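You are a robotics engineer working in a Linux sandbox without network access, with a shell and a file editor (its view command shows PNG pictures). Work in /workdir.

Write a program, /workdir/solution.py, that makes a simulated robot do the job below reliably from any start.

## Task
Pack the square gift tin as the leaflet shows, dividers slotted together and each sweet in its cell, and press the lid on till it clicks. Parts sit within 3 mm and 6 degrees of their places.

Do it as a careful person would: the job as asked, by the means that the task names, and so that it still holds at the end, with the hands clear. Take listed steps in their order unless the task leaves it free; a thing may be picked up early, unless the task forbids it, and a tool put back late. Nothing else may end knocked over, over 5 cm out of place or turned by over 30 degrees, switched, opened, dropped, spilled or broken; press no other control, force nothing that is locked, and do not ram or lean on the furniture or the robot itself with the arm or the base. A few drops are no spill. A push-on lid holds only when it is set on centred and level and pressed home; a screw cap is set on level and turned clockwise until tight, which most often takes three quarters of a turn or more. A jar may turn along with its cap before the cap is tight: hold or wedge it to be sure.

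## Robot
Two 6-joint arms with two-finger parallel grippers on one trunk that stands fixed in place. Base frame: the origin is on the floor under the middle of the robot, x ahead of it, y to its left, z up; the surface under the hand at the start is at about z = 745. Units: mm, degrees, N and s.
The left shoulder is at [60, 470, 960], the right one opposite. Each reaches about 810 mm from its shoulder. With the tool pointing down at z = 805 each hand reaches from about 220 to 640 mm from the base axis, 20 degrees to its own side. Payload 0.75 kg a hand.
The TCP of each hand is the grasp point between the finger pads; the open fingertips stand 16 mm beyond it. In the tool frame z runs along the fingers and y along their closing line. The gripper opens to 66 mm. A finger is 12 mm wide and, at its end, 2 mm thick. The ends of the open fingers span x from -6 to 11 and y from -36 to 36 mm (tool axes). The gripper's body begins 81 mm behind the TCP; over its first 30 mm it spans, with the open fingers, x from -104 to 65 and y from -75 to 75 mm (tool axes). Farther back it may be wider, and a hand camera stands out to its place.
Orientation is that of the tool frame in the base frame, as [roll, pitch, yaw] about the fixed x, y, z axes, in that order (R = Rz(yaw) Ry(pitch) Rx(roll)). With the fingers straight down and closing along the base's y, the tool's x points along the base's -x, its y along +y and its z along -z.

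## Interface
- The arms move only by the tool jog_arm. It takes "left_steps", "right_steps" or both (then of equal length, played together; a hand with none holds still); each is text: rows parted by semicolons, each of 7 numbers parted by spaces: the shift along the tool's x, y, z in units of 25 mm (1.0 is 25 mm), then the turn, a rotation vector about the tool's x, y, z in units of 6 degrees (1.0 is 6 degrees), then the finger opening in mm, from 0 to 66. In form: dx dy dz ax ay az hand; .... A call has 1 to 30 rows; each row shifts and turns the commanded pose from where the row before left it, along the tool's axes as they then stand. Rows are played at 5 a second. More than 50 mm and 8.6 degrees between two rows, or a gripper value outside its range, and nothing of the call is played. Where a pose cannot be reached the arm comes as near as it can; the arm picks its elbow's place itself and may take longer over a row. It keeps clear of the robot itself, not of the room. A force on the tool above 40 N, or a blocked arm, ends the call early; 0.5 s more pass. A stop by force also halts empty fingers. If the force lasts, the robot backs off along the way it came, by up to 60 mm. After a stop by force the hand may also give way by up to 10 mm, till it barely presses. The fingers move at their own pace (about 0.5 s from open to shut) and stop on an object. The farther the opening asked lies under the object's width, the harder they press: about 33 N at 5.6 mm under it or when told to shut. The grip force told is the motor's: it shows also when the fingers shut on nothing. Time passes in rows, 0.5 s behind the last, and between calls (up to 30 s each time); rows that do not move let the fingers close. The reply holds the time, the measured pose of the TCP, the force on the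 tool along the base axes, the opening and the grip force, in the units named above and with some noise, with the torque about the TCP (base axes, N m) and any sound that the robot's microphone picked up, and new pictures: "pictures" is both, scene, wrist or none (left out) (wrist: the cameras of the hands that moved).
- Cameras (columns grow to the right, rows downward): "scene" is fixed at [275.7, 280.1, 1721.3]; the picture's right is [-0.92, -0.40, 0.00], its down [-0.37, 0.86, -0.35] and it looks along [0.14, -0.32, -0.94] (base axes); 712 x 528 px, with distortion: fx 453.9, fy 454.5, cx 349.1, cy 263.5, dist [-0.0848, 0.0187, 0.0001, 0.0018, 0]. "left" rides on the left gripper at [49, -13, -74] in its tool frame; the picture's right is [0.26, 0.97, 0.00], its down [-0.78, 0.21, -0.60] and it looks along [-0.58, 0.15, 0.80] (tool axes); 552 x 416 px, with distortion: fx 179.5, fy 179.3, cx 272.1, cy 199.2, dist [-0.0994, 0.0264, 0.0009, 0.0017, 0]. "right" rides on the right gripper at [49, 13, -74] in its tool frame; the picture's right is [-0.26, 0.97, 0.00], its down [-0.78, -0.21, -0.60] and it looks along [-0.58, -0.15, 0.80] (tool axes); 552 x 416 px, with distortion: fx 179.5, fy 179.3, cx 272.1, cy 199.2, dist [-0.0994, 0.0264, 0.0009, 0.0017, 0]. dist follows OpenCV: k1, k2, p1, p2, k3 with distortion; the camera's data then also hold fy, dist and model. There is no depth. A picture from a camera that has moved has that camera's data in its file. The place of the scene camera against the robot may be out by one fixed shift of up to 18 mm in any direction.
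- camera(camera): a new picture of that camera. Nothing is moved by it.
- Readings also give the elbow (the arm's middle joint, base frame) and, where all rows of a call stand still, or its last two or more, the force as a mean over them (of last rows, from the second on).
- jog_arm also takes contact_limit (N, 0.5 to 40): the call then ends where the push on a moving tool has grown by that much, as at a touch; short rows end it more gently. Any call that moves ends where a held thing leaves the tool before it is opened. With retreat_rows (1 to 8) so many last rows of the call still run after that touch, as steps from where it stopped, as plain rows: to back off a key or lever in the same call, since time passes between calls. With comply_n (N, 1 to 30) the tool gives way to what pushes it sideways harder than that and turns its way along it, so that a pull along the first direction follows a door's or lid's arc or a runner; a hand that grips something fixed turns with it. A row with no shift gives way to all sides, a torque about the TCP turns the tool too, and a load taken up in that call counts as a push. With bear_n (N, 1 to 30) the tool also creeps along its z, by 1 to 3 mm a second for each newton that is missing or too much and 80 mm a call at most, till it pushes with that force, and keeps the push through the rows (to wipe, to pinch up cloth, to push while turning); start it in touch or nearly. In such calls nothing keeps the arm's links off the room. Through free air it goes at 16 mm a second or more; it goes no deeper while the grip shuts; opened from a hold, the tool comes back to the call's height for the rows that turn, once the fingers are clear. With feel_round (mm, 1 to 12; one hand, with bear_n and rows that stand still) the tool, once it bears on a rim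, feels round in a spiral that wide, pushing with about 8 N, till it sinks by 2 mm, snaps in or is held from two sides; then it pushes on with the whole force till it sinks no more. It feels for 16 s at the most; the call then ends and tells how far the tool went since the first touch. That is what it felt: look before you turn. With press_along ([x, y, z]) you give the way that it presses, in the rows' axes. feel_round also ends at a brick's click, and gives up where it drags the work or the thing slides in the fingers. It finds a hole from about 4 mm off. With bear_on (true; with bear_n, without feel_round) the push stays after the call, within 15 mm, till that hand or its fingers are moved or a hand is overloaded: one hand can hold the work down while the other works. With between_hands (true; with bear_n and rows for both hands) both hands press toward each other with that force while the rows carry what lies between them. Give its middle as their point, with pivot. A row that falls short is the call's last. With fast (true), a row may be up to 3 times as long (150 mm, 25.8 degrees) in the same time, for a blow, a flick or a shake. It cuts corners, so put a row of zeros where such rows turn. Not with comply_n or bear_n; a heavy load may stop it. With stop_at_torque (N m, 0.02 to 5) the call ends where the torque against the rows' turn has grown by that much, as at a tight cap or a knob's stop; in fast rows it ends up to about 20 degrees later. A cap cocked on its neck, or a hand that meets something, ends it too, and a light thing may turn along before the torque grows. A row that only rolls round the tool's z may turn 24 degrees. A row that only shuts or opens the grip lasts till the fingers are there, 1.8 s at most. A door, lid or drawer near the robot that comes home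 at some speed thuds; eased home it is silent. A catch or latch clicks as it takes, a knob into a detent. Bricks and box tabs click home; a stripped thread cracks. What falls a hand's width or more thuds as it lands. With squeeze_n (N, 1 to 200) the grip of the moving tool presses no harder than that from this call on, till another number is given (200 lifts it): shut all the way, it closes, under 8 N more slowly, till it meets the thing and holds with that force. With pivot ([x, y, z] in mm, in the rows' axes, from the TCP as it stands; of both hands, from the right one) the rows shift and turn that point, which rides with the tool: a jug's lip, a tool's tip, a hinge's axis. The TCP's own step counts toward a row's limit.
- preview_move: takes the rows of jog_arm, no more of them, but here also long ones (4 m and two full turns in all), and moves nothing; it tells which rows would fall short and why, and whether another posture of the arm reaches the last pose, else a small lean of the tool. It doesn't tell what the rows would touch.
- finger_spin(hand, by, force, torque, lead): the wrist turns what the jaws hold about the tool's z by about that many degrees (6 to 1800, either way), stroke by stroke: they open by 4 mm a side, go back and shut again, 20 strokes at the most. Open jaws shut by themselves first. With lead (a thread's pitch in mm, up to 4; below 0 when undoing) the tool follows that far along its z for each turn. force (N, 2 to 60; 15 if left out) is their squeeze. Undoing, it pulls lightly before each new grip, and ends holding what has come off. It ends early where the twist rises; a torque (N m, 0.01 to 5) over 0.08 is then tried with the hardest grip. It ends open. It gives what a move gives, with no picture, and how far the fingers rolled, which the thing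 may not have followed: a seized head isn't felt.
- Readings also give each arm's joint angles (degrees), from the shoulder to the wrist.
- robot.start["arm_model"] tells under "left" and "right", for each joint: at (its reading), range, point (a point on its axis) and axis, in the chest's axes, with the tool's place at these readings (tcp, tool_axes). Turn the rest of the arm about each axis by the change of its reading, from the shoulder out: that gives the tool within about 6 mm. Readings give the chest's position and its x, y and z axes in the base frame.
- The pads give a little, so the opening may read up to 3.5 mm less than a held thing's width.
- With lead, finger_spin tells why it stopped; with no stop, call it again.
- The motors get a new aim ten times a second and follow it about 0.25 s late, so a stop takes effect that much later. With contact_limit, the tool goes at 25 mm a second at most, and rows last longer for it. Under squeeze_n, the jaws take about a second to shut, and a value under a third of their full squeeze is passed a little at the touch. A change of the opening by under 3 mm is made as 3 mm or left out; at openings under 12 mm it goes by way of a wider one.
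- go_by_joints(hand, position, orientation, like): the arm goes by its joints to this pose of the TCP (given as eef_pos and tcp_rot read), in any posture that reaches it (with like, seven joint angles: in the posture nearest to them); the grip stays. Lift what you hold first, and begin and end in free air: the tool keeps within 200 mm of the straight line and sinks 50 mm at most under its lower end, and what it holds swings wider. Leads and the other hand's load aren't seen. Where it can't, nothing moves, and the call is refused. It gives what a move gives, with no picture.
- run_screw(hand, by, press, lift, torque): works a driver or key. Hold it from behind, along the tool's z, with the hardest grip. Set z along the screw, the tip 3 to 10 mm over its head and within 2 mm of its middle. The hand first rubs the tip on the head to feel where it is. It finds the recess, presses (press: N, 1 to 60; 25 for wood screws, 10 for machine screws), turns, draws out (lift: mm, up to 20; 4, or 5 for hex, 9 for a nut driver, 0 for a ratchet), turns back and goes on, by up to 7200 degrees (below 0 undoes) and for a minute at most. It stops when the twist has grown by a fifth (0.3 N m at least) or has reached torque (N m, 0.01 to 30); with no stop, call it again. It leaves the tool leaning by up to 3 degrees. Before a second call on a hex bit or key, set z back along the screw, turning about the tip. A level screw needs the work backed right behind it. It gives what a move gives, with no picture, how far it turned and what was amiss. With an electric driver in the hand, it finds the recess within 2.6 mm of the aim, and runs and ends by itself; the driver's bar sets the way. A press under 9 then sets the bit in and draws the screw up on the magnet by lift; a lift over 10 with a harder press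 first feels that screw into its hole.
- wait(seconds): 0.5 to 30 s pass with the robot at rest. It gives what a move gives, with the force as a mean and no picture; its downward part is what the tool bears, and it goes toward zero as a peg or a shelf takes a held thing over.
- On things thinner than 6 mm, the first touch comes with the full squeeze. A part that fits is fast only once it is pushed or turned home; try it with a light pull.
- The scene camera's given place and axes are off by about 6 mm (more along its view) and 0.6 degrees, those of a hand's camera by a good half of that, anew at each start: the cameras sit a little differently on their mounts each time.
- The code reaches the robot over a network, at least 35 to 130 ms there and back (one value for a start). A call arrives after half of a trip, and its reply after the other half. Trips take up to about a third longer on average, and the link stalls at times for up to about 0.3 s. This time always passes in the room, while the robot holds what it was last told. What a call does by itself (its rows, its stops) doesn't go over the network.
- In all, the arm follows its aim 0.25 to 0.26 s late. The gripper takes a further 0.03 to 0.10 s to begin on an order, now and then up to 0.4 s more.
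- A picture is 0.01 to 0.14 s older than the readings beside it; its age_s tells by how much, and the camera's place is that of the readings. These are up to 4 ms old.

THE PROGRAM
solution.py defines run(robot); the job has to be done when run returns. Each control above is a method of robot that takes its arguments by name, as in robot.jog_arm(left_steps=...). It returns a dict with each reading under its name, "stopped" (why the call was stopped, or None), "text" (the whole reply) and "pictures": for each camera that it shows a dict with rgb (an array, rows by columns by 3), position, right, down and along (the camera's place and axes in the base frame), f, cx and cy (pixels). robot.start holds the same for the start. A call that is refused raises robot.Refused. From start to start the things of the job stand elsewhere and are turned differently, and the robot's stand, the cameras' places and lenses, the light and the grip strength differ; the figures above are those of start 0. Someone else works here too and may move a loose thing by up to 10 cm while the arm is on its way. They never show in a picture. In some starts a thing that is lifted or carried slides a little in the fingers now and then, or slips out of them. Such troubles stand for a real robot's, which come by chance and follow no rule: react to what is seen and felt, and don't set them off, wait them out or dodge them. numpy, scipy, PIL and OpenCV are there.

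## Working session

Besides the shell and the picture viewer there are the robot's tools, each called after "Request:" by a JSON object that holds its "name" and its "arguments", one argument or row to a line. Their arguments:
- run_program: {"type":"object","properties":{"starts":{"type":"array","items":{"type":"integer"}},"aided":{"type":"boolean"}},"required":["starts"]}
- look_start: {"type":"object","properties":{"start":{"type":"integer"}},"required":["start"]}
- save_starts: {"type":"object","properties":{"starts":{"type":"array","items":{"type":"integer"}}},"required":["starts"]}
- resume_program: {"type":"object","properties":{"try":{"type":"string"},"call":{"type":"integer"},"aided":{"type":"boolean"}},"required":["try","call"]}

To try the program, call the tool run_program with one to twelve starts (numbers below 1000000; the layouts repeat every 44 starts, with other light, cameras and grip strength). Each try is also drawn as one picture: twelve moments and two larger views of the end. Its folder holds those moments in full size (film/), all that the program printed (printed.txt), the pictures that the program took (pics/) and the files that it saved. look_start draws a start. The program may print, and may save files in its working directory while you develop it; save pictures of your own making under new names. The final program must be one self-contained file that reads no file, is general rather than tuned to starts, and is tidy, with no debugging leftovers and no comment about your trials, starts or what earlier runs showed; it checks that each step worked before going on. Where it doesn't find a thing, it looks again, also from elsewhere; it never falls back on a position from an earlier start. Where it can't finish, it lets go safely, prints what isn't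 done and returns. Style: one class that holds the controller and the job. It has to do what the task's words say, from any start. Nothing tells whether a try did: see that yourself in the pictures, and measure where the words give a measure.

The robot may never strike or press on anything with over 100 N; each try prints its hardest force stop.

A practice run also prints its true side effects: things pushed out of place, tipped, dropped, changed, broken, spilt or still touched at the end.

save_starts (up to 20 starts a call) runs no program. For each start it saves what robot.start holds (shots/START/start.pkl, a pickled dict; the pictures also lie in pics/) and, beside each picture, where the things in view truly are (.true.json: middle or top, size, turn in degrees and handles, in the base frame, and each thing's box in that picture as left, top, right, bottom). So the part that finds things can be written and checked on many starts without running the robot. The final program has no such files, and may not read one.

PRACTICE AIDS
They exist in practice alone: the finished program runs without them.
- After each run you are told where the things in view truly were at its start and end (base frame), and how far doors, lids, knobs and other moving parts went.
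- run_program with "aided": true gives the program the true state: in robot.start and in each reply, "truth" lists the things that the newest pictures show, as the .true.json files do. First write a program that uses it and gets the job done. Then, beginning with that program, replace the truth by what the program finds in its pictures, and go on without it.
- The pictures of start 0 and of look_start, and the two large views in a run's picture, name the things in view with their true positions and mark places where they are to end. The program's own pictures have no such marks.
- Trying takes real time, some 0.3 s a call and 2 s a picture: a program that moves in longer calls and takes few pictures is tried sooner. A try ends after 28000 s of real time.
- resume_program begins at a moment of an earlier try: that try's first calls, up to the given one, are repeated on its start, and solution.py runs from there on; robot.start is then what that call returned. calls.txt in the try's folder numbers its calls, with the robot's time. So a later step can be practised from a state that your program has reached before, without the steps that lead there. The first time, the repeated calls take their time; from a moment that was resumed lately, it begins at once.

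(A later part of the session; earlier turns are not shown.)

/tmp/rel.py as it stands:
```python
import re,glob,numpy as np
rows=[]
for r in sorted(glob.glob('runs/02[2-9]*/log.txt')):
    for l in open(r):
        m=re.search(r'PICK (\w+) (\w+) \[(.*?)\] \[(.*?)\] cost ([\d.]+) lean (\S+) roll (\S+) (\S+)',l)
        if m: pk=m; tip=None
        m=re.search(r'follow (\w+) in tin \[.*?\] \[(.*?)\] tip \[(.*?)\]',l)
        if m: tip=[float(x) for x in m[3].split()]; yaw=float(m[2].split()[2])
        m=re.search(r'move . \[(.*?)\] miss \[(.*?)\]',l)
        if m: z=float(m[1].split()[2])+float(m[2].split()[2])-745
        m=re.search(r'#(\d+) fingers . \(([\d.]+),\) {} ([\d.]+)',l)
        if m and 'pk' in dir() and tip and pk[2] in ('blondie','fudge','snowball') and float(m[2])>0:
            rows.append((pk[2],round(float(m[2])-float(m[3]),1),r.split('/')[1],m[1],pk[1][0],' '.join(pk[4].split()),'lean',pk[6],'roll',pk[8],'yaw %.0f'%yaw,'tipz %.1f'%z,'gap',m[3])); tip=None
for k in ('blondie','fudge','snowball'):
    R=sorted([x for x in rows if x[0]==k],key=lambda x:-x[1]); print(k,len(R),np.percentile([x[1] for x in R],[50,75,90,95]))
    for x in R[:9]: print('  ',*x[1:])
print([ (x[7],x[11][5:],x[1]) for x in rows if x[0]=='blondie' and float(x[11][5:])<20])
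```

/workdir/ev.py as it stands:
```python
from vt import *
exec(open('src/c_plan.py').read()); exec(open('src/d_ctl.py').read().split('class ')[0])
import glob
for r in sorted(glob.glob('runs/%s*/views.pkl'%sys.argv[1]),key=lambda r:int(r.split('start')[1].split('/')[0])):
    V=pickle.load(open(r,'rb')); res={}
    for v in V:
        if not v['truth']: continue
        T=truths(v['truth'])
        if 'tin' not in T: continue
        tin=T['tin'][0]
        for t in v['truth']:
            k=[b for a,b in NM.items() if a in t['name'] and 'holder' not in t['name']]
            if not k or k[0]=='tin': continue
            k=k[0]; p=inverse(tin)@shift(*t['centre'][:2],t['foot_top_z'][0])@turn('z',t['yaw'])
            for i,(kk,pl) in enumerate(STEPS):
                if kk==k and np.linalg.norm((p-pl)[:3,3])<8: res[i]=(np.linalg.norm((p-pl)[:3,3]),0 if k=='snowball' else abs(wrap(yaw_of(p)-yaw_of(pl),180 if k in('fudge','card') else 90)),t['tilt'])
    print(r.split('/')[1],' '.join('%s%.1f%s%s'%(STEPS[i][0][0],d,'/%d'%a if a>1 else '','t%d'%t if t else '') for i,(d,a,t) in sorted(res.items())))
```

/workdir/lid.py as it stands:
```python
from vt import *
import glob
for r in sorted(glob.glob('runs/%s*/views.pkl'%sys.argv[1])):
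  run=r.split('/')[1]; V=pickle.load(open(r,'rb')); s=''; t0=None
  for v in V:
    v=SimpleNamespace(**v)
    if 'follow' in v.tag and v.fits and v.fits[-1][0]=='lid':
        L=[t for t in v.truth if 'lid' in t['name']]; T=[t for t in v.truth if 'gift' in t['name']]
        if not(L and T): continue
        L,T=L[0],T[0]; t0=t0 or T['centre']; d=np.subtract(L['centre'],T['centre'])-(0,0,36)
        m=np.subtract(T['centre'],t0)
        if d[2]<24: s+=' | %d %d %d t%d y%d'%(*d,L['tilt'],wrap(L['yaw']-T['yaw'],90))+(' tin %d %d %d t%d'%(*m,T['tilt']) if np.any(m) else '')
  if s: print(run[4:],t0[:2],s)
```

Request:
{"name": "run_program", "arguments": {
  "starts": [48,60,61,62,63,64,65,68,70,71,72,90],
  "aided": true
}}

```text
start 48: the program ran to its end; ended at 1521 s after 810 calls; force stops 0; side effects: none; picture: runs/025_start48/film.png
truly, at the start (base frame, mm): square gift tin middle [474.0, 56.0, 772.0], turned 1.0 degrees; card divider middle [402.0, 268.0, 767.0], turned -80.0 degrees; card divider middle [442.0, 275.0, 767.0], turned -80.0 degrees; card divider middle [481.0, 282.0, 767.0], turned -80.0 degrees; card divider middle [520.0, 289.0, 767.0], turned -80.0 degrees; pecan fudge square middle [449.0, -123.0, 762.0], turned -112.0 degrees; pecan fudge square middle [487.0, -229.0, 762.0], turned -105.0 degrees; pecan fudge square middle [572.0, -156.0, 762.0], turned -98.0 degrees; pecan fudge square middle [541.0, -272.0, 762.0], turned -112.0 degrees; snowball cookie middle [433.0, -181.0, 765.0], turned -105.0 degrees; snowball cookie middle [503.0, -167.0, 765.0], turned -98.0 degrees; snowball cookie middle [557.0, -214.0, 765.0], turned -112.0 degrees; snowball cookie middle [610.0, -262.0, 765.0], turned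 -105.0 degrees; blondie square middle [418.0, -239.0, 758.0], turned -98.0 degrees; blondie square middle [627.0, -200.0, 758.0], turned -112.0 degrees; square tin lid middle [661.0, 310.0, 767.0], turned -93.0 degrees
truly, at the end (base frame, mm): square gift tin middle [420.0, 50.0, 772.0], turned 1.0 degrees; square tin lid middle [420.0, 50.0, 808.0], turned -89.0 degrees; green gumdrop middle [462.0, 556.0, 770.0], turned -90.0 degrees; red gumdrop middle [522.0, 556.0, 770.0], turned -90.0 degrees; divider holder middle [461.0, 278.0, 753.0], turned -80.0 degrees; yellow gumdrop middle [492.0, 604.0, 770.0], turned -90.0 degrees; lollipop middle [582.0, 562.0, 781.0], turned -90.0 degrees; candy board middle [562.0, 580.0, 754.0], turned -90.0 degrees; lollipop middle [647.0, 562.0, 781.0], turned -90.0 degrees; green tree cookie middle [502.0, 700.0, 788.0], turned -90.0 degrees; oblong serving dish middle [526.0, -206.0, 750.0], turned -105.0 degrees; peppermint stick middle [614.0, 605.0, 768.0], turned -90.0 degrees; green tree cookie middle [552.0, 700.0, 788.0], turned -90.0 degrees; white tree cookie middle [602.0, 700.0, 796.0], turned -90.0 degrees; short slotted holder middle [577.0, 700.0, 753.0], turned -90.0 degrees
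#339 the right arm stopped: stopped in row 9 (right hand): the held thing left the tool
#759 the left arm stopped: stopped in row 6 (left hand): the held thing left the tool
The tin is packed and its lid has clicked.
calls 810 sim 1521 real 1607

start 60: the program ran to its end; ended at 1119 s after 621 calls; force stops 0; side effects: none; picture: runs/025_start60/film.png
truly, at the start (base frame, mm): square gift tin middle [422.0, -1.0, 772.0], turned -98.0 degrees; card divider middle [280.0, 244.0, 767.0], turned -76.0 degrees; card divider middle [319.0, 254.0, 767.0], turned -76.0 degrees; card divider middle [358.0, 264.0, 767.0], turned -76.0 degrees; card divider middle [397.0, 274.0, 767.0], turned -76.0 degrees; pecan fudge square middle [313.0, -236.0, 762.0], turned -87.0 degrees; pecan fudge square middle [391.0, -316.0, 762.0], turned -80.0 degrees; pecan fudge square middle [439.0, -214.0, 762.0], turned -73.0 degrees; pecan fudge square middle [459.0, -332.0, 762.0], turned -87.0 degrees; snowball cookie middle [323.0, -295.0, 765.0], turned -80.0 degrees; snowball cookie middle [380.0, -253.0, 765.0], turned -73.0 degrees; snowball cookie middle [449.0, -273.0, 765.0], turned -87.0 degrees; snowball cookie middle [517.0, -294.0, 765.0], turned -80.0 degrees; blondie square middle [333.0, -354.0, 758.0], turned -73.0 degrees; blondie square middle [507.0, -231.0, 758.0], turned -87.0 degrees; square tin lid middle [597.0, 381.0, 767.0], turned 98.0 degrees
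truly, at the end (base frame, mm): square gift tin middle [335.0, -6.0, 772.0], turned -92.0 degrees; square tin lid middle [335.0, -6.0, 808.0], turned 88.0 degrees; lollipop middle [432.0, 562.0, 781.0], turned -90.0 degrees; red gumdrop middle [372.0, 556.0, 770.0], turned -90.0 degrees; green gumdrop middle [312.0, 556.0, 770.0], turned -90.0 degrees; lollipop middle [497.0, 562.0, 781.0], turned -90.0 degrees; yellow gumdrop middle [342.0, 604.0, 770.0], turned -90.0 degrees; candy board middle [412.0, 580.0, 754.0], turned -90.0 degrees; divider holder middle [338.0, 259.0, 753.0], turned -76.0 degrees; oblong serving dish middle [417.0, -279.0, 750.0], turned -80.0 degrees; peppermint stick middle [464.0, 605.0, 768.0], turned -90.0 degrees; green tree cookie middle [352.0, 700.0, 788.0], turned -90.0 degrees; green tree cookie middle [402.0, 700.0, 788.0], turned -90.0 degrees; white tree cookie middle [452.0, 700.0, 796.0], turned -90.0 degrees; white tree cookie middle [502.0, 700.0, 796.0], turned -90.0 degrees; short slotted holder middle [427.0, 700.0, 753.0], turned -90.0 degrees
The tin is packed and its lid has clicked.
calls 621 sim 1119 real 1323

start 61: the program ran to its end; ended at 1411 s after 768 calls; force stops 0; side effects: none; picture: runs/025_start61/film.png
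truly, at the start (base frame, mm): square gift tin middle [439.0, 81.0, 772.0], turned 30.0 degrees; card divider middle [302.0, 367.0, 767.0], turned -101.0 degrees; card divider middle [341.0, 360.0, 767.0], turned -101.0 degrees; card divider middle [380.0, 352.0, 767.0], turned -101.0 degrees; card divider middle [419.0, 344.0, 767.0], turned -101.0 degrees; pecan fudge square middle [377.0, -125.0, 762.0], turned -117.0 degrees; pecan fudge square middle [405.0, -234.0, 762.0], turned -110.0 degrees; pecan fudge square middle [497.0, -170.0, 762.0], turned -103.0 degrees; pecan fudge square middle [455.0, -283.0, 762.0], turned -117.0 degrees; snowball cookie middle [356.0, -182.0, 765.0], turned -110.0 degrees; snowball cookie middle [427.0, -174.0, 765.0], turned -103.0 degrees; snowball cookie middle [476.0, -226.0, 765.0], turned -117.0 degrees; snowball cookie middle [525.0, -279.0, 765.0], turned -110.0 degrees; blondie square middle [335.0, -238.0, 758.0], turned -103.0 degrees; blondie square middle [547.0, -219.0, 758.0], turned -117.0 degrees; square tin lid middle [610.0, 346.0, 767.0], turned -101.0 degrees
truly, at the end (base frame, mm): square gift tin middle [333.0, 48.0, 772.0], turned 1.0 degrees; square tin lid middle [333.0, 48.0, 808.0], turned -179.0 degrees; divider holder middle [358.0, 356.0, 753.0], turned -101.0 degrees; green gumdrop middle [362.0, 606.0, 770.0], turned -90.0 degrees; lollipop middle [482.0, 612.0, 781.0], turned -90.0 degrees; red gumdrop middle [422.0, 606.0, 770.0], turned -90.0 degrees; yellow gumdrop middle [392.0, 654.0, 770.0], turned -90.0 degrees; lollipop middle [547.0, 612.0, 781.0], turned -90.0 degrees; candy board middle [462.0, 630.0, 754.0], turned -90.0 degrees; oblong serving dish middle [446.0, -215.0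, 750.0], turned -110.0 degrees; peppermint stick middle [514.0, 655.0, 768.0], turned -90.0 degrees; green tree cookie middle [402.0, 750.0, 788.0], turned -90.0 degrees; green tree cookie middle [452.0, 750.0, 788.0], turned -90.0 degrees; white tree cookie middle [502.0, 750.0, 796.0], turned -90.0 degrees; short slotted holder middle [477.0, 750.0, 753.0], turned -90.0 degrees; white tree cookie middle [552.0, 750.0, 796.0], turned -90.0 degrees
#314 the right arm stopped: stopped in row 6 (right hand): the held thing left the tool
#719 the lid is not where it was
The tin is packed and its lid has clicked.
calls 768 sim 1411 real 1500

start 62: the program ran to its end; ended at 1523 s after 826 calls; force stops 0; side effects: none; picture: runs/025_start62/film.png
truly, at the start (base frame, mm): 
truly, at the end (base frame, mm): square gift tin middle [383.0, 19.0, 772.0], turned 2.0 degrees; square tin lid middle [383.0, 19.0, 808.0], turned -88.0 degrees; green gumdrop middle [412.0, 556.0, 770.0], turned -90.0 degrees; divider holder middle [394.0, 299.0, 753.0], turned -78.0 degrees; red gumdrop middle [472.0, 556.0, 770.0], turned -90.0 degrees; lollipop middle [532.0, 562.0, 781.0], turned -90.0 degrees; yellow gumdrop middle [442.0, 604.0, 770.0], turned -90.0 degrees; candy board middle [512.0, 580.0, 754.0], turned -90.0 degrees; lollipop middle [597.0, 562.0, 781.0], turned -90.0 degrees; oblong serving dish middle [536.0, -269.0, 750.0], turned -88.0 degrees; peppermint stick middle [564.0, 605.0, 768.0], turned -90.0 degrees; green tree cookie middle [452.0, 700.0, 788.0], turned -90.0 degrees; green tree cookie middle [502.0, 700.0, 788.0], turned -90.0 degrees; white tree cookie middle [552.0, 700.0, 796.0], turned -90.0 degrees; short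 slotted holder middle [527.0, 700.0, 753.0], turned -90.0 degrees; white tree cookie middle [602.0, 700.0, 796.0], turned -90.0 degrees
The tin is packed and its lid has clicked.
calls 826 sim 1523 real 1581

start 63: the program ran to its end; ended at 1204 s after 664 calls; force stops 0; side effects: none; picture: runs/025_start63/film.png
truly, at the start (base frame, mm): 
truly, at the end (base frame, mm): square gift tin middle [322.0, 63.0, 772.0], turned -90.0 degrees; square tin lid middle [322.0, 63.0, 808.0], turned -90.0 degrees; divider holder middle [359.0, 413.0, 753.0], turned -74.0 degrees; green gumdrop middle [362.0, 656.0, 770.0], turned -90.0 degrees; lollipop middle [482.0, 662.0, 781.0], turned -90.0 degrees; red gumdrop middle [422.0, 656.0, 770.0], turned -90.0 degrees; lollipop middle [547.0, 662.0, 781.0], turned -90.0 degrees; yellow gumdrop middle [392.0, 704.0, 770.0], turned -90.0 degrees; candy board middle [462.0, 680.0, 754.0], turned -90.0 degrees; oblong serving dish middle [444.0, -166.0, 750.0], turned -88.0 degrees; peppermint stick middle [514.0, 705.0, 768.0], turned -90.0 degrees; green tree cookie middle [402.0, 800.0, 788.0], turned -90.0 degrees; green tree cookie middle [452.0, 800.0, 788.0], turned -90.0 degrees
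The tin is packed and its lid has clicked.
calls 664 sim 1204 real 1329

start 64: the program ran to its end; ended at 1122 s after 613 calls; force stops 0; side effects: none; picture: runs/025_start64/film.png
truly, at the start (base frame, mm): 
truly, at the end (base frame, mm): square gift tin middle [331.0, 8.0, 772.0], turned -177.0 degrees; square tin lid middle [331.0, 8.0, 808.0], turned 93.0 degrees; green gumdrop middle [362.0, 556.0, 770.0], turned -90.0 degrees; lollipop middle [482.0, 562.0, 781.0], turned -90.0 degrees; red gumdrop middle [422.0, 556.0, 770.0], turned -90.0 degrees; divider holder middle [362.0, 314.0, 753.0], turned -92.0 degrees; yellow gumdrop middle [392.0, 604.0, 770.0], turned -90.0 degrees; oblong serving dish middle [454.0, -290.0, 750.0], turned -88.0 degrees; lollipop middle [547.0, 562.0, 781.0], turned -90.0 degrees; candy board middle [462.0, 580.0, 754.0], turned -90.0 degrees; peppermint stick middle [514.0, 605.0, 768.0], turned -90.0 degrees; green tree cookie middle [402.0, 700.0, 788.0], turned -90.0 degrees; green tree cookie middle [452.0, 700.0, 788.0], turned -90.0 degrees; white tree cookie middle [502.0, 700.0, 796.0], turned -90.0 degrees; short slotted holder middle [477.0, 700.0, 753.0], turned -90.0 degrees; white tree cookie middle [552.0, 700.0, 796.0], turned -90.0 degrees
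The tin is packed and its lid has clicked.
calls 613 sim 1122 real 1251

start 65: the program ran to its end; ended at 1375 s after 756 calls; force stops 0; side effects: none; picture: runs/025_start65/film.png
truly, at the start (base frame, mm): square gift tin middle [529.0, 118.0, 772.0], turned -169.0 degrees; card divider middle [352.0, 418.0, 767.0], turned -83.0 degrees; card divider middle [392.0, 423.0, 767.0], turned -83.0 degrees; card divider middle [431.0, 428.0, 767.0], turned -83.0 degrees; card divider middle [471.0, 433.0, 767.0], turned -83.0 degrees; pecan fudge square middle [413.0, -166.0, 762.0], turned -75.0 degrees; pecan fudge square middle [508.0, -226.0, 762.0], turned -68.0 degrees; pecan fudge square middle [532.0, -117.0, 762.0], turned -61.0 degrees; pecan fudge square middle [577.0, -228.0, 762.0], turned -75.0 degrees; snowball cookie middle [436.0, -221.0, 765.0], turned -68.0 degrees; snowball cookie middle [483.0, -167.0, 765.0], turned -61.0 degrees; snowball cookie middle [555.0, -172.0, 765.0], turned -75.0 degrees; snowball cookie middle [626.0, -178.0, 765.0], turned -68.0 degrees; blondie square middle [459.0, -276.0, 758.0], turned -61.0 degrees; blondie square middle [602.0, -118.0, 758.0], turned -75.0 degrees; square tin lid middle [615.0, 394.0, 767.0], turned -87.0 degrees
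truly, at the end (base frame, mm): square gift tin middle [384.0, 32.0, 772.0], turned -179.0 degrees; square tin lid middle [384.0, 32.0, 808.0], turned -89.0 degrees; divider holder middle [409.0, 425.0, 753.0], turned -83.0 degrees; green gumdrop middle [412.0, 656.0, 770.0], turned -90.0 degrees; red gumdrop middle [472.0, 656.0, 770.0], turned -90.0 degrees; lollipop middle [532.0, 662.0, 781.0], turned -90.0 degrees; yellow gumdrop middle [442.0, 704.0, 770.0], turned -90.0 degrees; candy board middle [512.0, 680.0, 754.0], turned -90.0 degrees; lollipop middle [597.0, 662.0, 781.0], turned -90.0 degrees; oblong serving dish middle [525.0, -184.0, 750.0], turned -68.0 degrees; peppermint stick middle [564.0, 705.0, 768.0], turned -90.0 degrees
The tin is packed and its lid has clicked.
calls 756 sim 1375 real 1493

start 68: the program ran to its end; ended at 1318 s after 696 calls; force stops 0; side effects: none; picture: runs/025_start68/film.png
truly, at the start (base frame, mm): square gift tin middle [474.0, 64.0, 772.0], turned 40.0 degrees; card divider middle [349.0, 304.0, 767.0], turned -90.0 degrees; card divider middle [389.0, 304.0, 767.0], turned -90.0 degrees; card divider middle [429.0, 304.0, 767.0], turned -90.0 degrees; card divider middle [469.0, 304.0, 767.0], turned -90.0 degrees; pecan fudge square middle [425.0, -203.0, 762.0], turned -95.0 degrees; pecan fudge square middle [492.0, -293.0, 762.0], turned -88.0 degrees; pecan fudge square middle [552.0, -198.0, 762.0], turned -81.0 degrees; pecan fudge square middle [558.0, -318.0, 762.0], turned -95.0 degrees; snowball cookie middle [427.0, -263.0, 765.0], turned -88.0 degrees; snowball cookie middle [490.0, -229.0, 765.0], turned -81.0 degrees; snowball cookie middle [555.0, -258.0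, 765.0], turned -95.0 degrees; snowball cookie middle [620.0, -287.0, 765.0], turned -88.0 degrees; blondie square middle [430.0, -323.0, 758.0], turned -81.0 degrees; blondie square middle [618.0, -223.0, 758.0], turned -95.0 degrees; square tin lid middle [632.0, 328.0, 767.0], turned 81.0 degrees
truly, at the end (base frame, mm): square gift tin middle [381.0, 11.0, 772.0], turned 2.0 degrees; square tin lid middle [381.0, 11.0, 808.0], turned 2.0 degrees; green gumdrop middle [412.0, 556.0, 770.0], turned -90.0 degrees; divider holder middle [406.0, 304.0, 753.0], turned -91.0 degrees; red gumdrop middle [472.0, 556.0, 770.0], turned -90.0 degrees; lollipop middle [532.0, 562.0, 781.0], turned -90.0 degrees; yellow gumdrop middle [442.0, 604.0, 770.0], turned -90.0 degrees; candy board middle [512.0, 580.0, 754.0], turned -90.0 degrees; lollipop middle [597.0, 562.0, 781.0], turned -90.0 degrees; oblong serving dish middle [523.0, -259.0, 750.0], turned -88.0 degrees; peppermint stick middle [564.0, 605.0, 768.0], turned -90.0 degrees; green tree cookie middle [452.0, 700.0, 788.0], turned -90.0 degrees; green tree cookie middle [502.0, 700.0, 788.0], turned -90.0 degrees; white tree cookie middle [552.0, 700.0, 796.0], turned -90.0 degrees; short slotted holder middle [527.0, 700.0, 753.0], turned -90.0 degrees; white tree cookie middle [602.0, 700.0, 796.0], turned -90.0 degrees
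#599 the snowball is not where it was
The tin is packed and its lid has clicked.
calls 696 sim 1318 real 1426

start 70: the program ran to its end; ended at 1158 s after 639 calls; force stops 0; side effects: none; picture: runs/025_start70/film.png
truly, at the start (base frame, mm): 
truly, at the end (base frame, mm): square gift tin middle [351.0, 0.0, 772.0], turned -89.0 degrees; square tin lid middle [351.0, 0.0, 808.0], turned -89.0 degrees; green gumdrop middle [362.0, 506.0, 770.0], turned -90.0 degrees; lollipop middle [482.0, 512.0, 781.0], turned -90.0 degrees; red gumdrop middle [422.0, 506.0, 770.0], turned -90.0 degrees; yellow gumdrop middle [392.0, 554.0, 770.0], turned -90.0 degrees; lollipop middle [547.0, 512.0, 781.0], turned -90.0 degrees; candy board middle [462.0, 530.0, 754.0], turned -90.0 degrees; oblong serving dish middle [484.0, -333.0, 750.0], turned -100.0 degrees; peppermint stick middle [514.0, 555.0, 768.0], turned -90.0 degrees; green tree cookie middle [402.0, 650.0, 788.0], turned -90.0 degrees; green tree cookie middle [452.0, 650.0, 788.0], turned -90.0 degrees; white tree cookie middle [502.0, 650.0, 796.0], turned -90.0 degrees; divider holder middle [343.0, 194.0, 753.0], turned -97.0 degrees; short slotted holder middle [477.0, 650.0, 753.0], turned -90.0 degrees; white tree cookie middle [552.0, 650.0, 796.0], turned -90.0 degrees
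#294 the blondie is not where it was
The tin is packed and its lid has clicked.
calls 639 sim 1158 real 1348

start 71: the program ran to its end; ended at 1509 s after 823 calls; force stops 0; side effects: none; picture: runs/025_start71/film.png
truly, at the start (base frame, mm): square gift tin middle [582.0, -52.0, 772.0], turned -153.0 degrees; card divider middle [365.0, 239.0, 767.0], turned -88.0 degrees; card divider middle [405.0, 241.0, 767.0], turned -88.0 degrees; card divider middle [445.0, 242.0, 767.0], turned -88.0 degrees; card divider middle [485.0, 243.0, 767.0], turned -88.0 degrees; pecan fudge square middle [381.0, -239.0, 762.0], turned -106.0 degrees; pecan fudge square middle [429.0, -340.0, 762.0], turned -99.0 degrees; pecan fudge square middle [507.0, -259.0, 762.0], turned -92.0 degrees; pecan fudge square middle [488.0, -378.0, 762.0], turned -106.0 degrees; snowball cookie middle [371.0, -298.0, 765.0], turned -99.0 degrees; snowball cookie middle [439.0, -277.0, 765.0], turned -92.0 degrees; snowball cookie middle [498.0, -318.0, 765.0], turned -106.0 degrees; snowball cookie middle [556.0, -360.0, 765.0], turned -99.0 degrees; blondie square middle [362.0, -358.0, 758.0], turned -92.0 degrees; blondie square middle [566.0, -297.0, 758.0], turned -106.0 degrees; square tin lid middle [647.0, 265.0, 767.0], turned -88.0 degrees
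truly, at the end (base frame, mm): square gift tin middle [378.0, 23.0, 772.0], turned -179.0 degrees; square tin lid middle [378.0, 23.0, 808.0], turned -89.0 degrees; green gumdrop middle [412.0, 506.0, 770.0], turned -90.0 degrees; red gumdrop middle [472.0, 506.0, 770.0], turned -90.0 degrees; yellow gumdrop middle [442.0, 554.0, 770.0], turned -90.0 degrees; lollipop middle [532.0, 512.0, 781.0], turned -90.0 degrees; oblong serving dish middle [466.0, -313.0, 750.0], turned -99.0 degrees; candy board middle [512.0, 530.0, 754.0], turned -90.0 degrees; divider holder middle [425.0, 241.0, 753.0], turned -88.0 degrees; lollipop middle [597.0, 512.0, 781.0], turned -90.0 degrees; green tree cookie middle [452.0, 650.0, 788.0], turned -90.0 degrees; peppermint stick middle [564.0, 555.0, 768.0], turned -90.0 degrees; green tree cookie middle [502.0, 650.0, 788.0], turned -90.0 degrees; white tree cookie middle [552.0, 650.0, 796.0], turned -90.0 degrees; short slotted holder middle [527.0, 650.0, 753.0], turned -90.0 degrees; white tree cookie middle [602.0, 650.0, 796.0], turned -90.0 degrees
The tin is packed and its lid has clicked.
calls 823 sim 1509 real 1576

start 72: the program ran to its end; ended at 1395 s after 767 calls; force stops 0; side effects: none; picture: runs/025_start72/film.png
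truly, at the start (base frame, mm): square gift tin middle [520.0, 26.0, 772.0], turned -43.0 degrees; card divider middle [339.0, 315.0, 767.0], turned -85.0 degrees; card divider middle [379.0, 318.0, 767.0], turned -85.0 degrees; card divider middle [419.0, 322.0, 767.0], turned -85.0 degrees; card divider middle [459.0, 326.0, 767.0], turned -85.0 degrees; pecan fudge square middle [427.0, -172.0, 762.0], turned -100.0 degrees; pecan fudge square middle [486.0, -267.0, 762.0], turned -93.0 degrees; pecan fudge square middle [555.0, -179.0, 762.0], turned -86.0 degrees; pecan fudge square middle [548.0, -299.0, 762.0], turned -100.0 degrees; snowball cookie middle [424.0, -232.0, 765.0], turned -93.0 degrees; snowball cookie middle [490.0, -204.0, 765.0], turned -86.0 degrees; snowball cookie middle [552.0, -239.0, 765.0], turned -100.0 degrees; snowball cookie middle [614.0, -274.0, 765.0], turned -93.0 degrees; blondie square middle [421.0, -292.0, 758.0], turned -86.0 degrees; blondie square middle [617.0, -211.0, 758.0], turned -100.0 degrees; square tin lid middle [603.0, 283.0, 767.0], turned -92.0 degrees
truly, at the end (base frame, mm): square gift tin middle [385.0, 21.0, 772.0], turned -1.0 degrees; square tin lid middle [385.0, 21.0, 808.0], turned -91.0 degrees; green gumdrop middle [412.0, 556.0, 770.0], turned -90.0 degrees; divider holder middle [398.0, 320.0, 753.0], turned -85.0 degrees; red gumdrop middle [472.0, 556.0, 770.0], turned -90.0 degrees; lollipop middle [532.0, 562.0, 781.0], turned -90.0 degrees; yellow gumdrop middle [442.0, 604.0, 770.0], turned -90.0 degrees; candy board middle [512.0, 580.0, 754.0], turned -90.0 degrees; lollipop middle [597.0, 562.0, 781.0], turned -90.0 degrees; peppermint stick middle [564.0, 605.0, 768.0], turned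 -90.0 degrees; oblong serving dish middle [520.0, -237.0, 750.0], turned -93.0 degrees; green tree cookie middle [452.0, 700.0, 788.0], turned -90.0 degrees; green tree cookie middle [502.0, 700.0, 788.0], turned -90.0 degrees; white tree cookie middle [552.0, 700.0, 796.0], turned -90.0 degrees; short slotted holder middle [527.0, 700.0, 753.0], turned -90.0 degrees; white tree cookie middle [602.0, 700.0, 796.0], turned -90.0 degrees
#415 the right arm stopped: stopped in row 9 (right hand): the held thing left the tool
The tin is packed and its lid has clicked.
calls 767 sim 1395 real 1566

start 90: the program ran to its end; ended at 1315 s after 717 calls; force stops 0; side effects: none; picture: runs/025_start90/film.png
truly, at the start (base frame, mm): square gift tin middle [470.0, 125.0, 772.0], turned -92.0 degrees; card divider middle [346.0, 358.0, 767.0], turned -106.0 degrees; card divider middle [385.0, 347.0, 767.0], turned -106.0 degrees; card divider middle [423.0, 336.0, 767.0], turned -106.0 degrees; card divider middle [461.0, 324.0, 767.0], turned -106.0 degrees; pecan fudge square middle [330.0, -105.0, 762.0], turned -78.0 degrees; pecan fudge square middle [420.0, -172.0, 762.0], turned -71.0 degrees; pecan fudge square middle [452.0, -64.0, 762.0], turned -64.0 degrees; pecan fudge square middle [490.0, -178.0, 762.0], turned -78.0 degrees; snowball cookie middle [350.0, -162.0, 765.0], turned -71.0 degrees; snowball cookie middle [400.0, -111.0, 765.0], turned -64.0 degrees; snowball cookie middle [471.0, -121.0, 765.0], turned -78.0 degrees; snowball cookie middle [542.0, -131.0, 765.0], turned -71.0 degrees; blondie square middle [369.0, -219.0, 758.0], turned -64.0 degrees; blondie square middle [521.0, -71.0, 758.0], turned -78.0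 degrees; square tin lid middle [698.0, 427.0, 767.0], turned -160.0 degrees
truly, at the end (base frame, mm): square gift tin middle [336.0, 103.0, 772.0], turned -89.0 degrees; square tin lid middle [336.0, 103.0, 808.0], turned -179.0 degrees; divider holder middle [401.0, 342.0, 753.0], turned -106.0 degrees; green gumdrop middle [362.0, 656.0, 770.0], turned -90.0 degrees; red gumdrop middle [422.0, 656.0, 770.0], turned -90.0 degrees; lollipop middle [482.0, 662.0, 781.0], turned -90.0 degrees; lollipop middle [547.0, 662.0, 781.0], turned -90.0 degrees; yellow gumdrop middle [392.0, 704.0, 770.0], turned -90.0 degrees; candy board middle [462.0, 680.0, 754.0], turned -90.0 degrees; peppermint stick middle [514.0, 705.0, 768.0], turned -90.0 degrees; oblong serving dish middle [441.0, -132.0, 750.0], turned -71.0 degrees; green tree cookie middle [402.0, 800.0, 788.0], turned -90.0 degrees; green tree cookie middle [452.0, 800.0, 788.0], turned -90.0 degrees
The tin is packed and its lid has clicked.
calls 717 sim 1314 real 1496
```

```bash
cd /workdir && python ev.py 025 && python rv.py 025 | tail -30 && python lid.py 025 && PYTHONPATH=.:$PYTHONPATH python /tmp/rel.py | tail -20
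```

```text
025_start48 c0.5 c0.5 c0.5t180 c0.5t180 b1.4 b1.0/2 f1.3 f2.3 f1.3/1 f1.3 s2.2 s0.0 s1.5 s1.0 l1.5
025_start60 c0.1 c0.1 c0.1t180 c1.0t178 b0.0 b1.0/2 f0.9 f1.1 f2.3 f2.4 s1.0 s0.1 s1.5 s0.1 l1.5
025_start61 c1.1 c0.5 c1.5t180 c0.5t180 b1.0 b1.0/2 f2.8 f1.0 f2.2/2 f1.9/2 s1.0 s1.0 s1.0 s2.2 l0.5t1
025_start62 c1.0 c0.1 c0.1t179 c0.1t179 b1.0 b1.0 f1.3 f1.5 f2.3 f0.9 s1.0 s1.3 s0.1 s1.1 l1.8
025_start63 c0.0 c1.0 c1.0t179 c1.0t180 b1.0 b1.4/2 f1.0 f2.2 f1.0 f1.4 s1.0 s0.0 s1.4 s0.0 l2.1
025_start64 c0.4 c0.4 c0.4/2t180 c0.4t179 b1.0 b1.0 f1.2 f2.0 f0.8/2 f1.3 s1.4 s0.2 s1.3 s0.2 l1.8
025_start65 c1.1 c0.5 c0.5/1t180 c0.5/1t180 b1.4 b2.8 f2.2 f2.0 f1.0 f1.3 s1.0 s1.4 s1.0 s1.4 l2.7
025_start68 c1.0 c0.1 c1.0t179 c0.1t179 b0.0 b1.4 f1.9 f1.1 f2.1 f2.1 s1.0 s1.0 s1.0 s1.3 l1.1t1
025_start70 c0.5 c1.5 c0.5/2t180 c0.5/2t180 b1.4 b0.0 f1.5 f2.2 f1.4 f1.9 s0.0 s0.0 s1.0 s0.0 l1.8
025_start71 c0.5 c0.5 c1.1t180 c0.5t176 b1.0 b2.0 f1.3 f1.9 f1.5 f0.9 s1.0 s1.4 s1.0 s1.0 l1.5
025_start72 c0.5 c1.1 c0.5/2t178 c0.5t180 b0.0 b1.4 f3.2 f0.9 f2.1 f1.0 s2.0 s1.0 s1.0 s0.0 l3.6
025_start90 c0.1 c0.1 c0.1t180 c0.1t180 b1.0 b0.0 f1.5 f0.1 f1.4 f1.3 s1.5 s2.0 s2.0 s1.5 l1.5/1
('review', 'blondie') 14 est-true (rad,tan), true, est: mean [-0.22  0.05 -0.43  0.15 -0.65  0.2 ] sd [0.41 0.45 0.62 0.99 0.6  0.89]
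('review', 'fudge') 67 est-true (rad,tan), true, est: mean [ 0.37 -0.2  -0.3   0.79  0.07  0.59] sd [0.48 0.61 0.71 1.35 0.57 1.19]
('review', 'snowball') 46 est-true (rad,tan), true, est: mean [ 0.3  -0.11 -0.36  0.16 -0.06  0.05] sd [0.45 0.49 0.9  0.68 0.75 0.6 ]
('single', 'blondie') 42 est-true (rad,tan), true, est: mean [-0.03  0.15 -0.37 -0.23 -0.4  -0.08] sd [0.44 0.5  1.04 1.29 0.95 1.28]
('single', 'fudge') 90 est-true (rad,tan), true, est: mean [-0.13  0.05  0.02  0.27 -0.11  0.32] sd [0.86 0.73 0.8  1.31 1.04 1.13]
('single', 'snowball') 58 est-true (rad,tan), true, est: mean [-0.02  0.09 -0.49 -0.04 -0.52  0.05] sd [0.57 0.53 1.09 0.79 0.84 0.59]
start48 [420.0, 50.0]  | -1 0 21 t0 y0 | 0 0 1 t0 y0
start60 [335.0, -6.0]  | 0 1 19 t0 y0 | 0 0 1 t0 y0
start61 [333.0, 49.0]  | -1 -1 21 t1 y1 | 0 0 2 t1 y0 tin 0 -1 0 t0
start62 [382.0, 20.0]  | -1 2 22 t0 y0 | 1 0 1 t0 y0
start63 [321.0, 65.0]  | -2 -1 22 t0 y0 | 1 -1 1 t0 y0
start64 [331.0, 9.0]  | -1 0 21 t1 y0 | 0 -1 1 t0 y0
start65 [384.0, 32.0]  | -1 2 19 t0 y0 | 0 1 2 t0 y0
start68 [381.0, 12.0]  | -1 -2 21 t1 y0 | 0 -1 2 t1 y0
start70 [352.0, -1.0]  | 0 0 21 t0 y0 | 0 -1 1 t0 y0
start71 [378.0, 23.0]  | 0 1 20 t0 y0 | 0 0 1 t0 y0
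start72 [385.0, 21.0]  | -1 1 22 t0 y0 | 0 1 4 t0 y0
start90 [335.0, 103.0]  | 0 2 22 t1 y0 | 0 0 1 t0 y-1
   1.0 025_start63 459 r 60. 60. lean 16 roll 6 yaw -1 tipz 16.8 gap 31.5
   0.7 022_start3 451 r 60. -60. lean 0 roll -6 yaw 90 tipz 19.7 gap 31.9
   0.6 022_start8 450 r 60. -60. lean 12 roll -6 yaw 0 tipz 15.9 gap 31.9
   0.5 022_start21 633 r -60. 60. lean 20 roll 6 yaw 91 tipz 17.5 gap 32.3
   0.5 024_start49 572 r 60. 60. lean 0 roll 6 yaw -90 tipz 18.9 gap 32.1
   0.5 024_start59 465 r 60. 60. lean 0 roll 6 yaw -90 tipz 20.2 gap 32.0
   0.4 022_start22 404 r 60. -60. lean 0 roll 6 yaw -180 tipz 19.1 gap 32.2
   0.4 022_start24 608 l 60. 60. lean 4 roll 6 yaw -1 tipz 20.3 gap 33.0
   0.4 023_start23 478 l 60. 60. lean 0 roll -6 yaw -179 tipz 21.4 gap 32.6
snowball 203 [0.   0.1  0.18 0.2 ]
   1.7 023_start27 600 r 60. 0. lean 16 roll -3 yaw 30 tipz 10.0 gap 34.5
   1.6 024_start50 576 r -60. 0. lean 4 roll 0 yaw -0 tipz 17.7 gap 34.6
   0.5 023_start13 576 r -60. 0. lean 20 roll 0 yaw -135 tipz 16.3 gap 36.0
   0.4 024_start55 628 r 60. 0. lean 16 roll 3 yaw -30 tipz 19.2 gap 36.2
   0.3 022_start14 853 r 60. 0. lean 4 roll 0 yaw 0 tipz 16.3 gap 35.6
   0.3 023_start12 634 r -60. 0. lean 4 roll 0 yaw 0 tipz 14.5 gap 36.6
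   0.3 023_start22 563 r -60. 0. lean 8 roll 0 yaw -180 tipz 14.0 gap 36.6
   0.3 024_start53 562 r 0. -60. lean 0 roll 0 yaw -90 tipz 18.4 gap 36.1
   0.3 025_start72 655 r 60. 0. lean 4 roll 0 yaw -180 tipz 15.2 gap 36.2
[('0', '13.6', 0.0), ('0', '13.8', 0.2), ('12', '12.1', 0.0), ('0', '15.0', 0.0), ('20', '13.5', -0.1), ('0', '17.5', 0.2), ('8', '15.9', 0.1), ('4', '12.9', 0.0), ('12', '16.0', 0.1), ('8', '13.9', -0.2), ('8', '13.4', 0.0), ('0', '15.5', 0.1), ('16', '12.6', -0.1), ('0', '13.2', -0.1), ('16', '14.4', 0.2), ('0', '16.0', 0.2), ('8', '14.0', 0.1), ('4', '15.9', 0.0), ('0', '13.1', 0.0), ('8', '14.9', 0.1), ('12', '15.5', 0.1), ('4', '15.7', 0.1), ('4', '16.2', -0.1), ('4', '14.0', -0.1), ('0', '14.5', 0.1), ('0', '14.2', -0.1), ('0', '15.4', 0.0), ('16', '12.5', 0.0), ('0', '14.3', 0.0), ('0', '15.5', 0.0), ('8', '17.0', -0.1), ('0', '11.8', -0.1), ('20', '11.6', 2.0), ('8', '15.0', 0.0), ('0', '14.7', 0.0), ('12', '14.8', 0.2), ('0', '14.3', 0.2), ('0', '14.5', 0.2), ('4', '16.3', 0.2), ('0', '16.9', 0.2), ('12', '13.2', 0.0), ('0', '15.4', 0.0), ('0', '15.8', 0.1), ('0', '15.7', 0.0), ('24', '16.2', -0.1), ('8', '15.3', 0.1), ('0', '14.3', -0.2), ('0', '15.3', 0.1), ('0', '15.3', 0.1), ('20', '17.1', 0.0), ('0', '14.6', 0.0), ('0', '12.3', 0.1), ('0', '15.7', 0.1), ('4', '18.5', 0.0), ('12', '16.4', -0.1), ('4', '14.4', 0.0), ('0', '13.7', 0.0), ('20', '16.7', -0.1), ('0', '18.1', 0.0), ('12', '13.5', 0.0), ('0', '15.4', 0.0), ('0', '14.0', -0.1), ('8', '13.7', 0.1), ('0', '17.6', 0.1), ('0', '17.2', 0.0), ('4', '14.9', 0.0), ('16', '16.2', 0.0)]
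```

```bash
cd /workdir && cat build.sh && wc -l src/*
```

```text
#!/bin/bash
# build.sh final | build.sh dev [exp/file.py]
cd /workdir
if [ "$1" = final ]; then cat src/[a-y]_*.py > solution.py; else cat src/[a-z]_*.py $2 > solution.py; fi
python -m py_compile solution.py && wc -l solution.py
  201 src/a_geo.py
  397 src/b_vis.py
  260 src/c_plan.py
  154 src/d_ctl.py
  221 src/e_see.py
  220 src/f_hand.py
  194 src/g_job.py
    4 src/y_run.py
   78 src/z_dev.py
 1729 total
```

```bash
cd /workdir && cat ev.py lid.py lg.sh && ls runs 2>/dev/null | tail -3; ls -d */ | head -30
```

```text
from vt import *
exec(open('src/c_plan.py').read()); exec(open('src/d_ctl.py').read().split('class ')[0])
import glob
for r in sorted(glob.glob('runs/%s*/views.pkl'%sys.argv[1]),key=lambda r:int(r.split('start')[1].split('/')[0])):
    V=pickle.load(open(r,'rb')); res={}
    for v in V:
        if not v['truth']: continue
        T=truths(v['truth'])
        if 'tin' not in T: continue
        tin=T['tin'][0]
        for t in v['truth']:
            k=[b for a,b in NM.items() if a in t['name'] and 'holder' not in t['name']]
            if not k or k[0]=='tin': continue
            k=k[0]; p=inverse(tin)@shift(*t['centre'][:2],t['foot_top_z'][0])@turn('z',t['yaw'])
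            for i,(kk,pl) in enumerate(STEPS):
                if kk==k and np.linalg.norm((p-pl)[:3,3])<8: res[i]=(np.linalg.norm((p-pl)[:3,3]),0 if k=='snowball' else abs(wrap(yaw_of(p)-yaw_of(pl),180 if k in('fudge','card') else 90)),t['tilt'])
    print(r.split('/')[1],' '.join('%s%.1f%s%s'%(STEPS[i][0][0],d,'/%d'%a if a>1 else '','t%d'%t if t else '') for i,(d,a,t) in sorted(res.items())))
from vt import *
import glob
for r in sorted(glob.glob('runs/%s*/views.pkl'%sys.argv[1])):
  run=r.split('/')[1]; V=pickle.load(open(r,'rb')); s=''; t0=None
  for v in V:
    v=SimpleNamespace(**v)
    if 'follow' in v.tag and v.fits and v.fits[-1][0]=='lid':
        L=[t for t in v.truth if 'lid' in t['name']]; T=[t for t in v.truth if 'gift' in t['name']]
        if not(L and T): continue
        L,T=L[0],T[0]; t0=t0 or T['centre']; d=np.subtract(L['centre'],T['centre'])-(0,0,36)
        m=np.subtract(T['centre'],t0)
        if d[2]<24: s+=' | %d %d %d t%d y%d'%(*d,L['tilt'],wrap(L['yaw']-T['yaw'],90))+(' tin %d %d %d t%d'%(*m,T['tilt']) if np.any(m) else '')
  if s: print(run[4:],t0[:2],s)
#!/bin/bash
# compact log
grep -v -E "fit tin|learn " /workdir/runs/$1/log.txt | sed -E 's/ trim \[[^]]*\]//; s/  +/ /g; s/\[ /[/g; s/ \]/]/g'
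025_start71
025_start72
025_start90
__pycache__/
exp/
pics/
runs/
shots/
src/
start0/
v/
```

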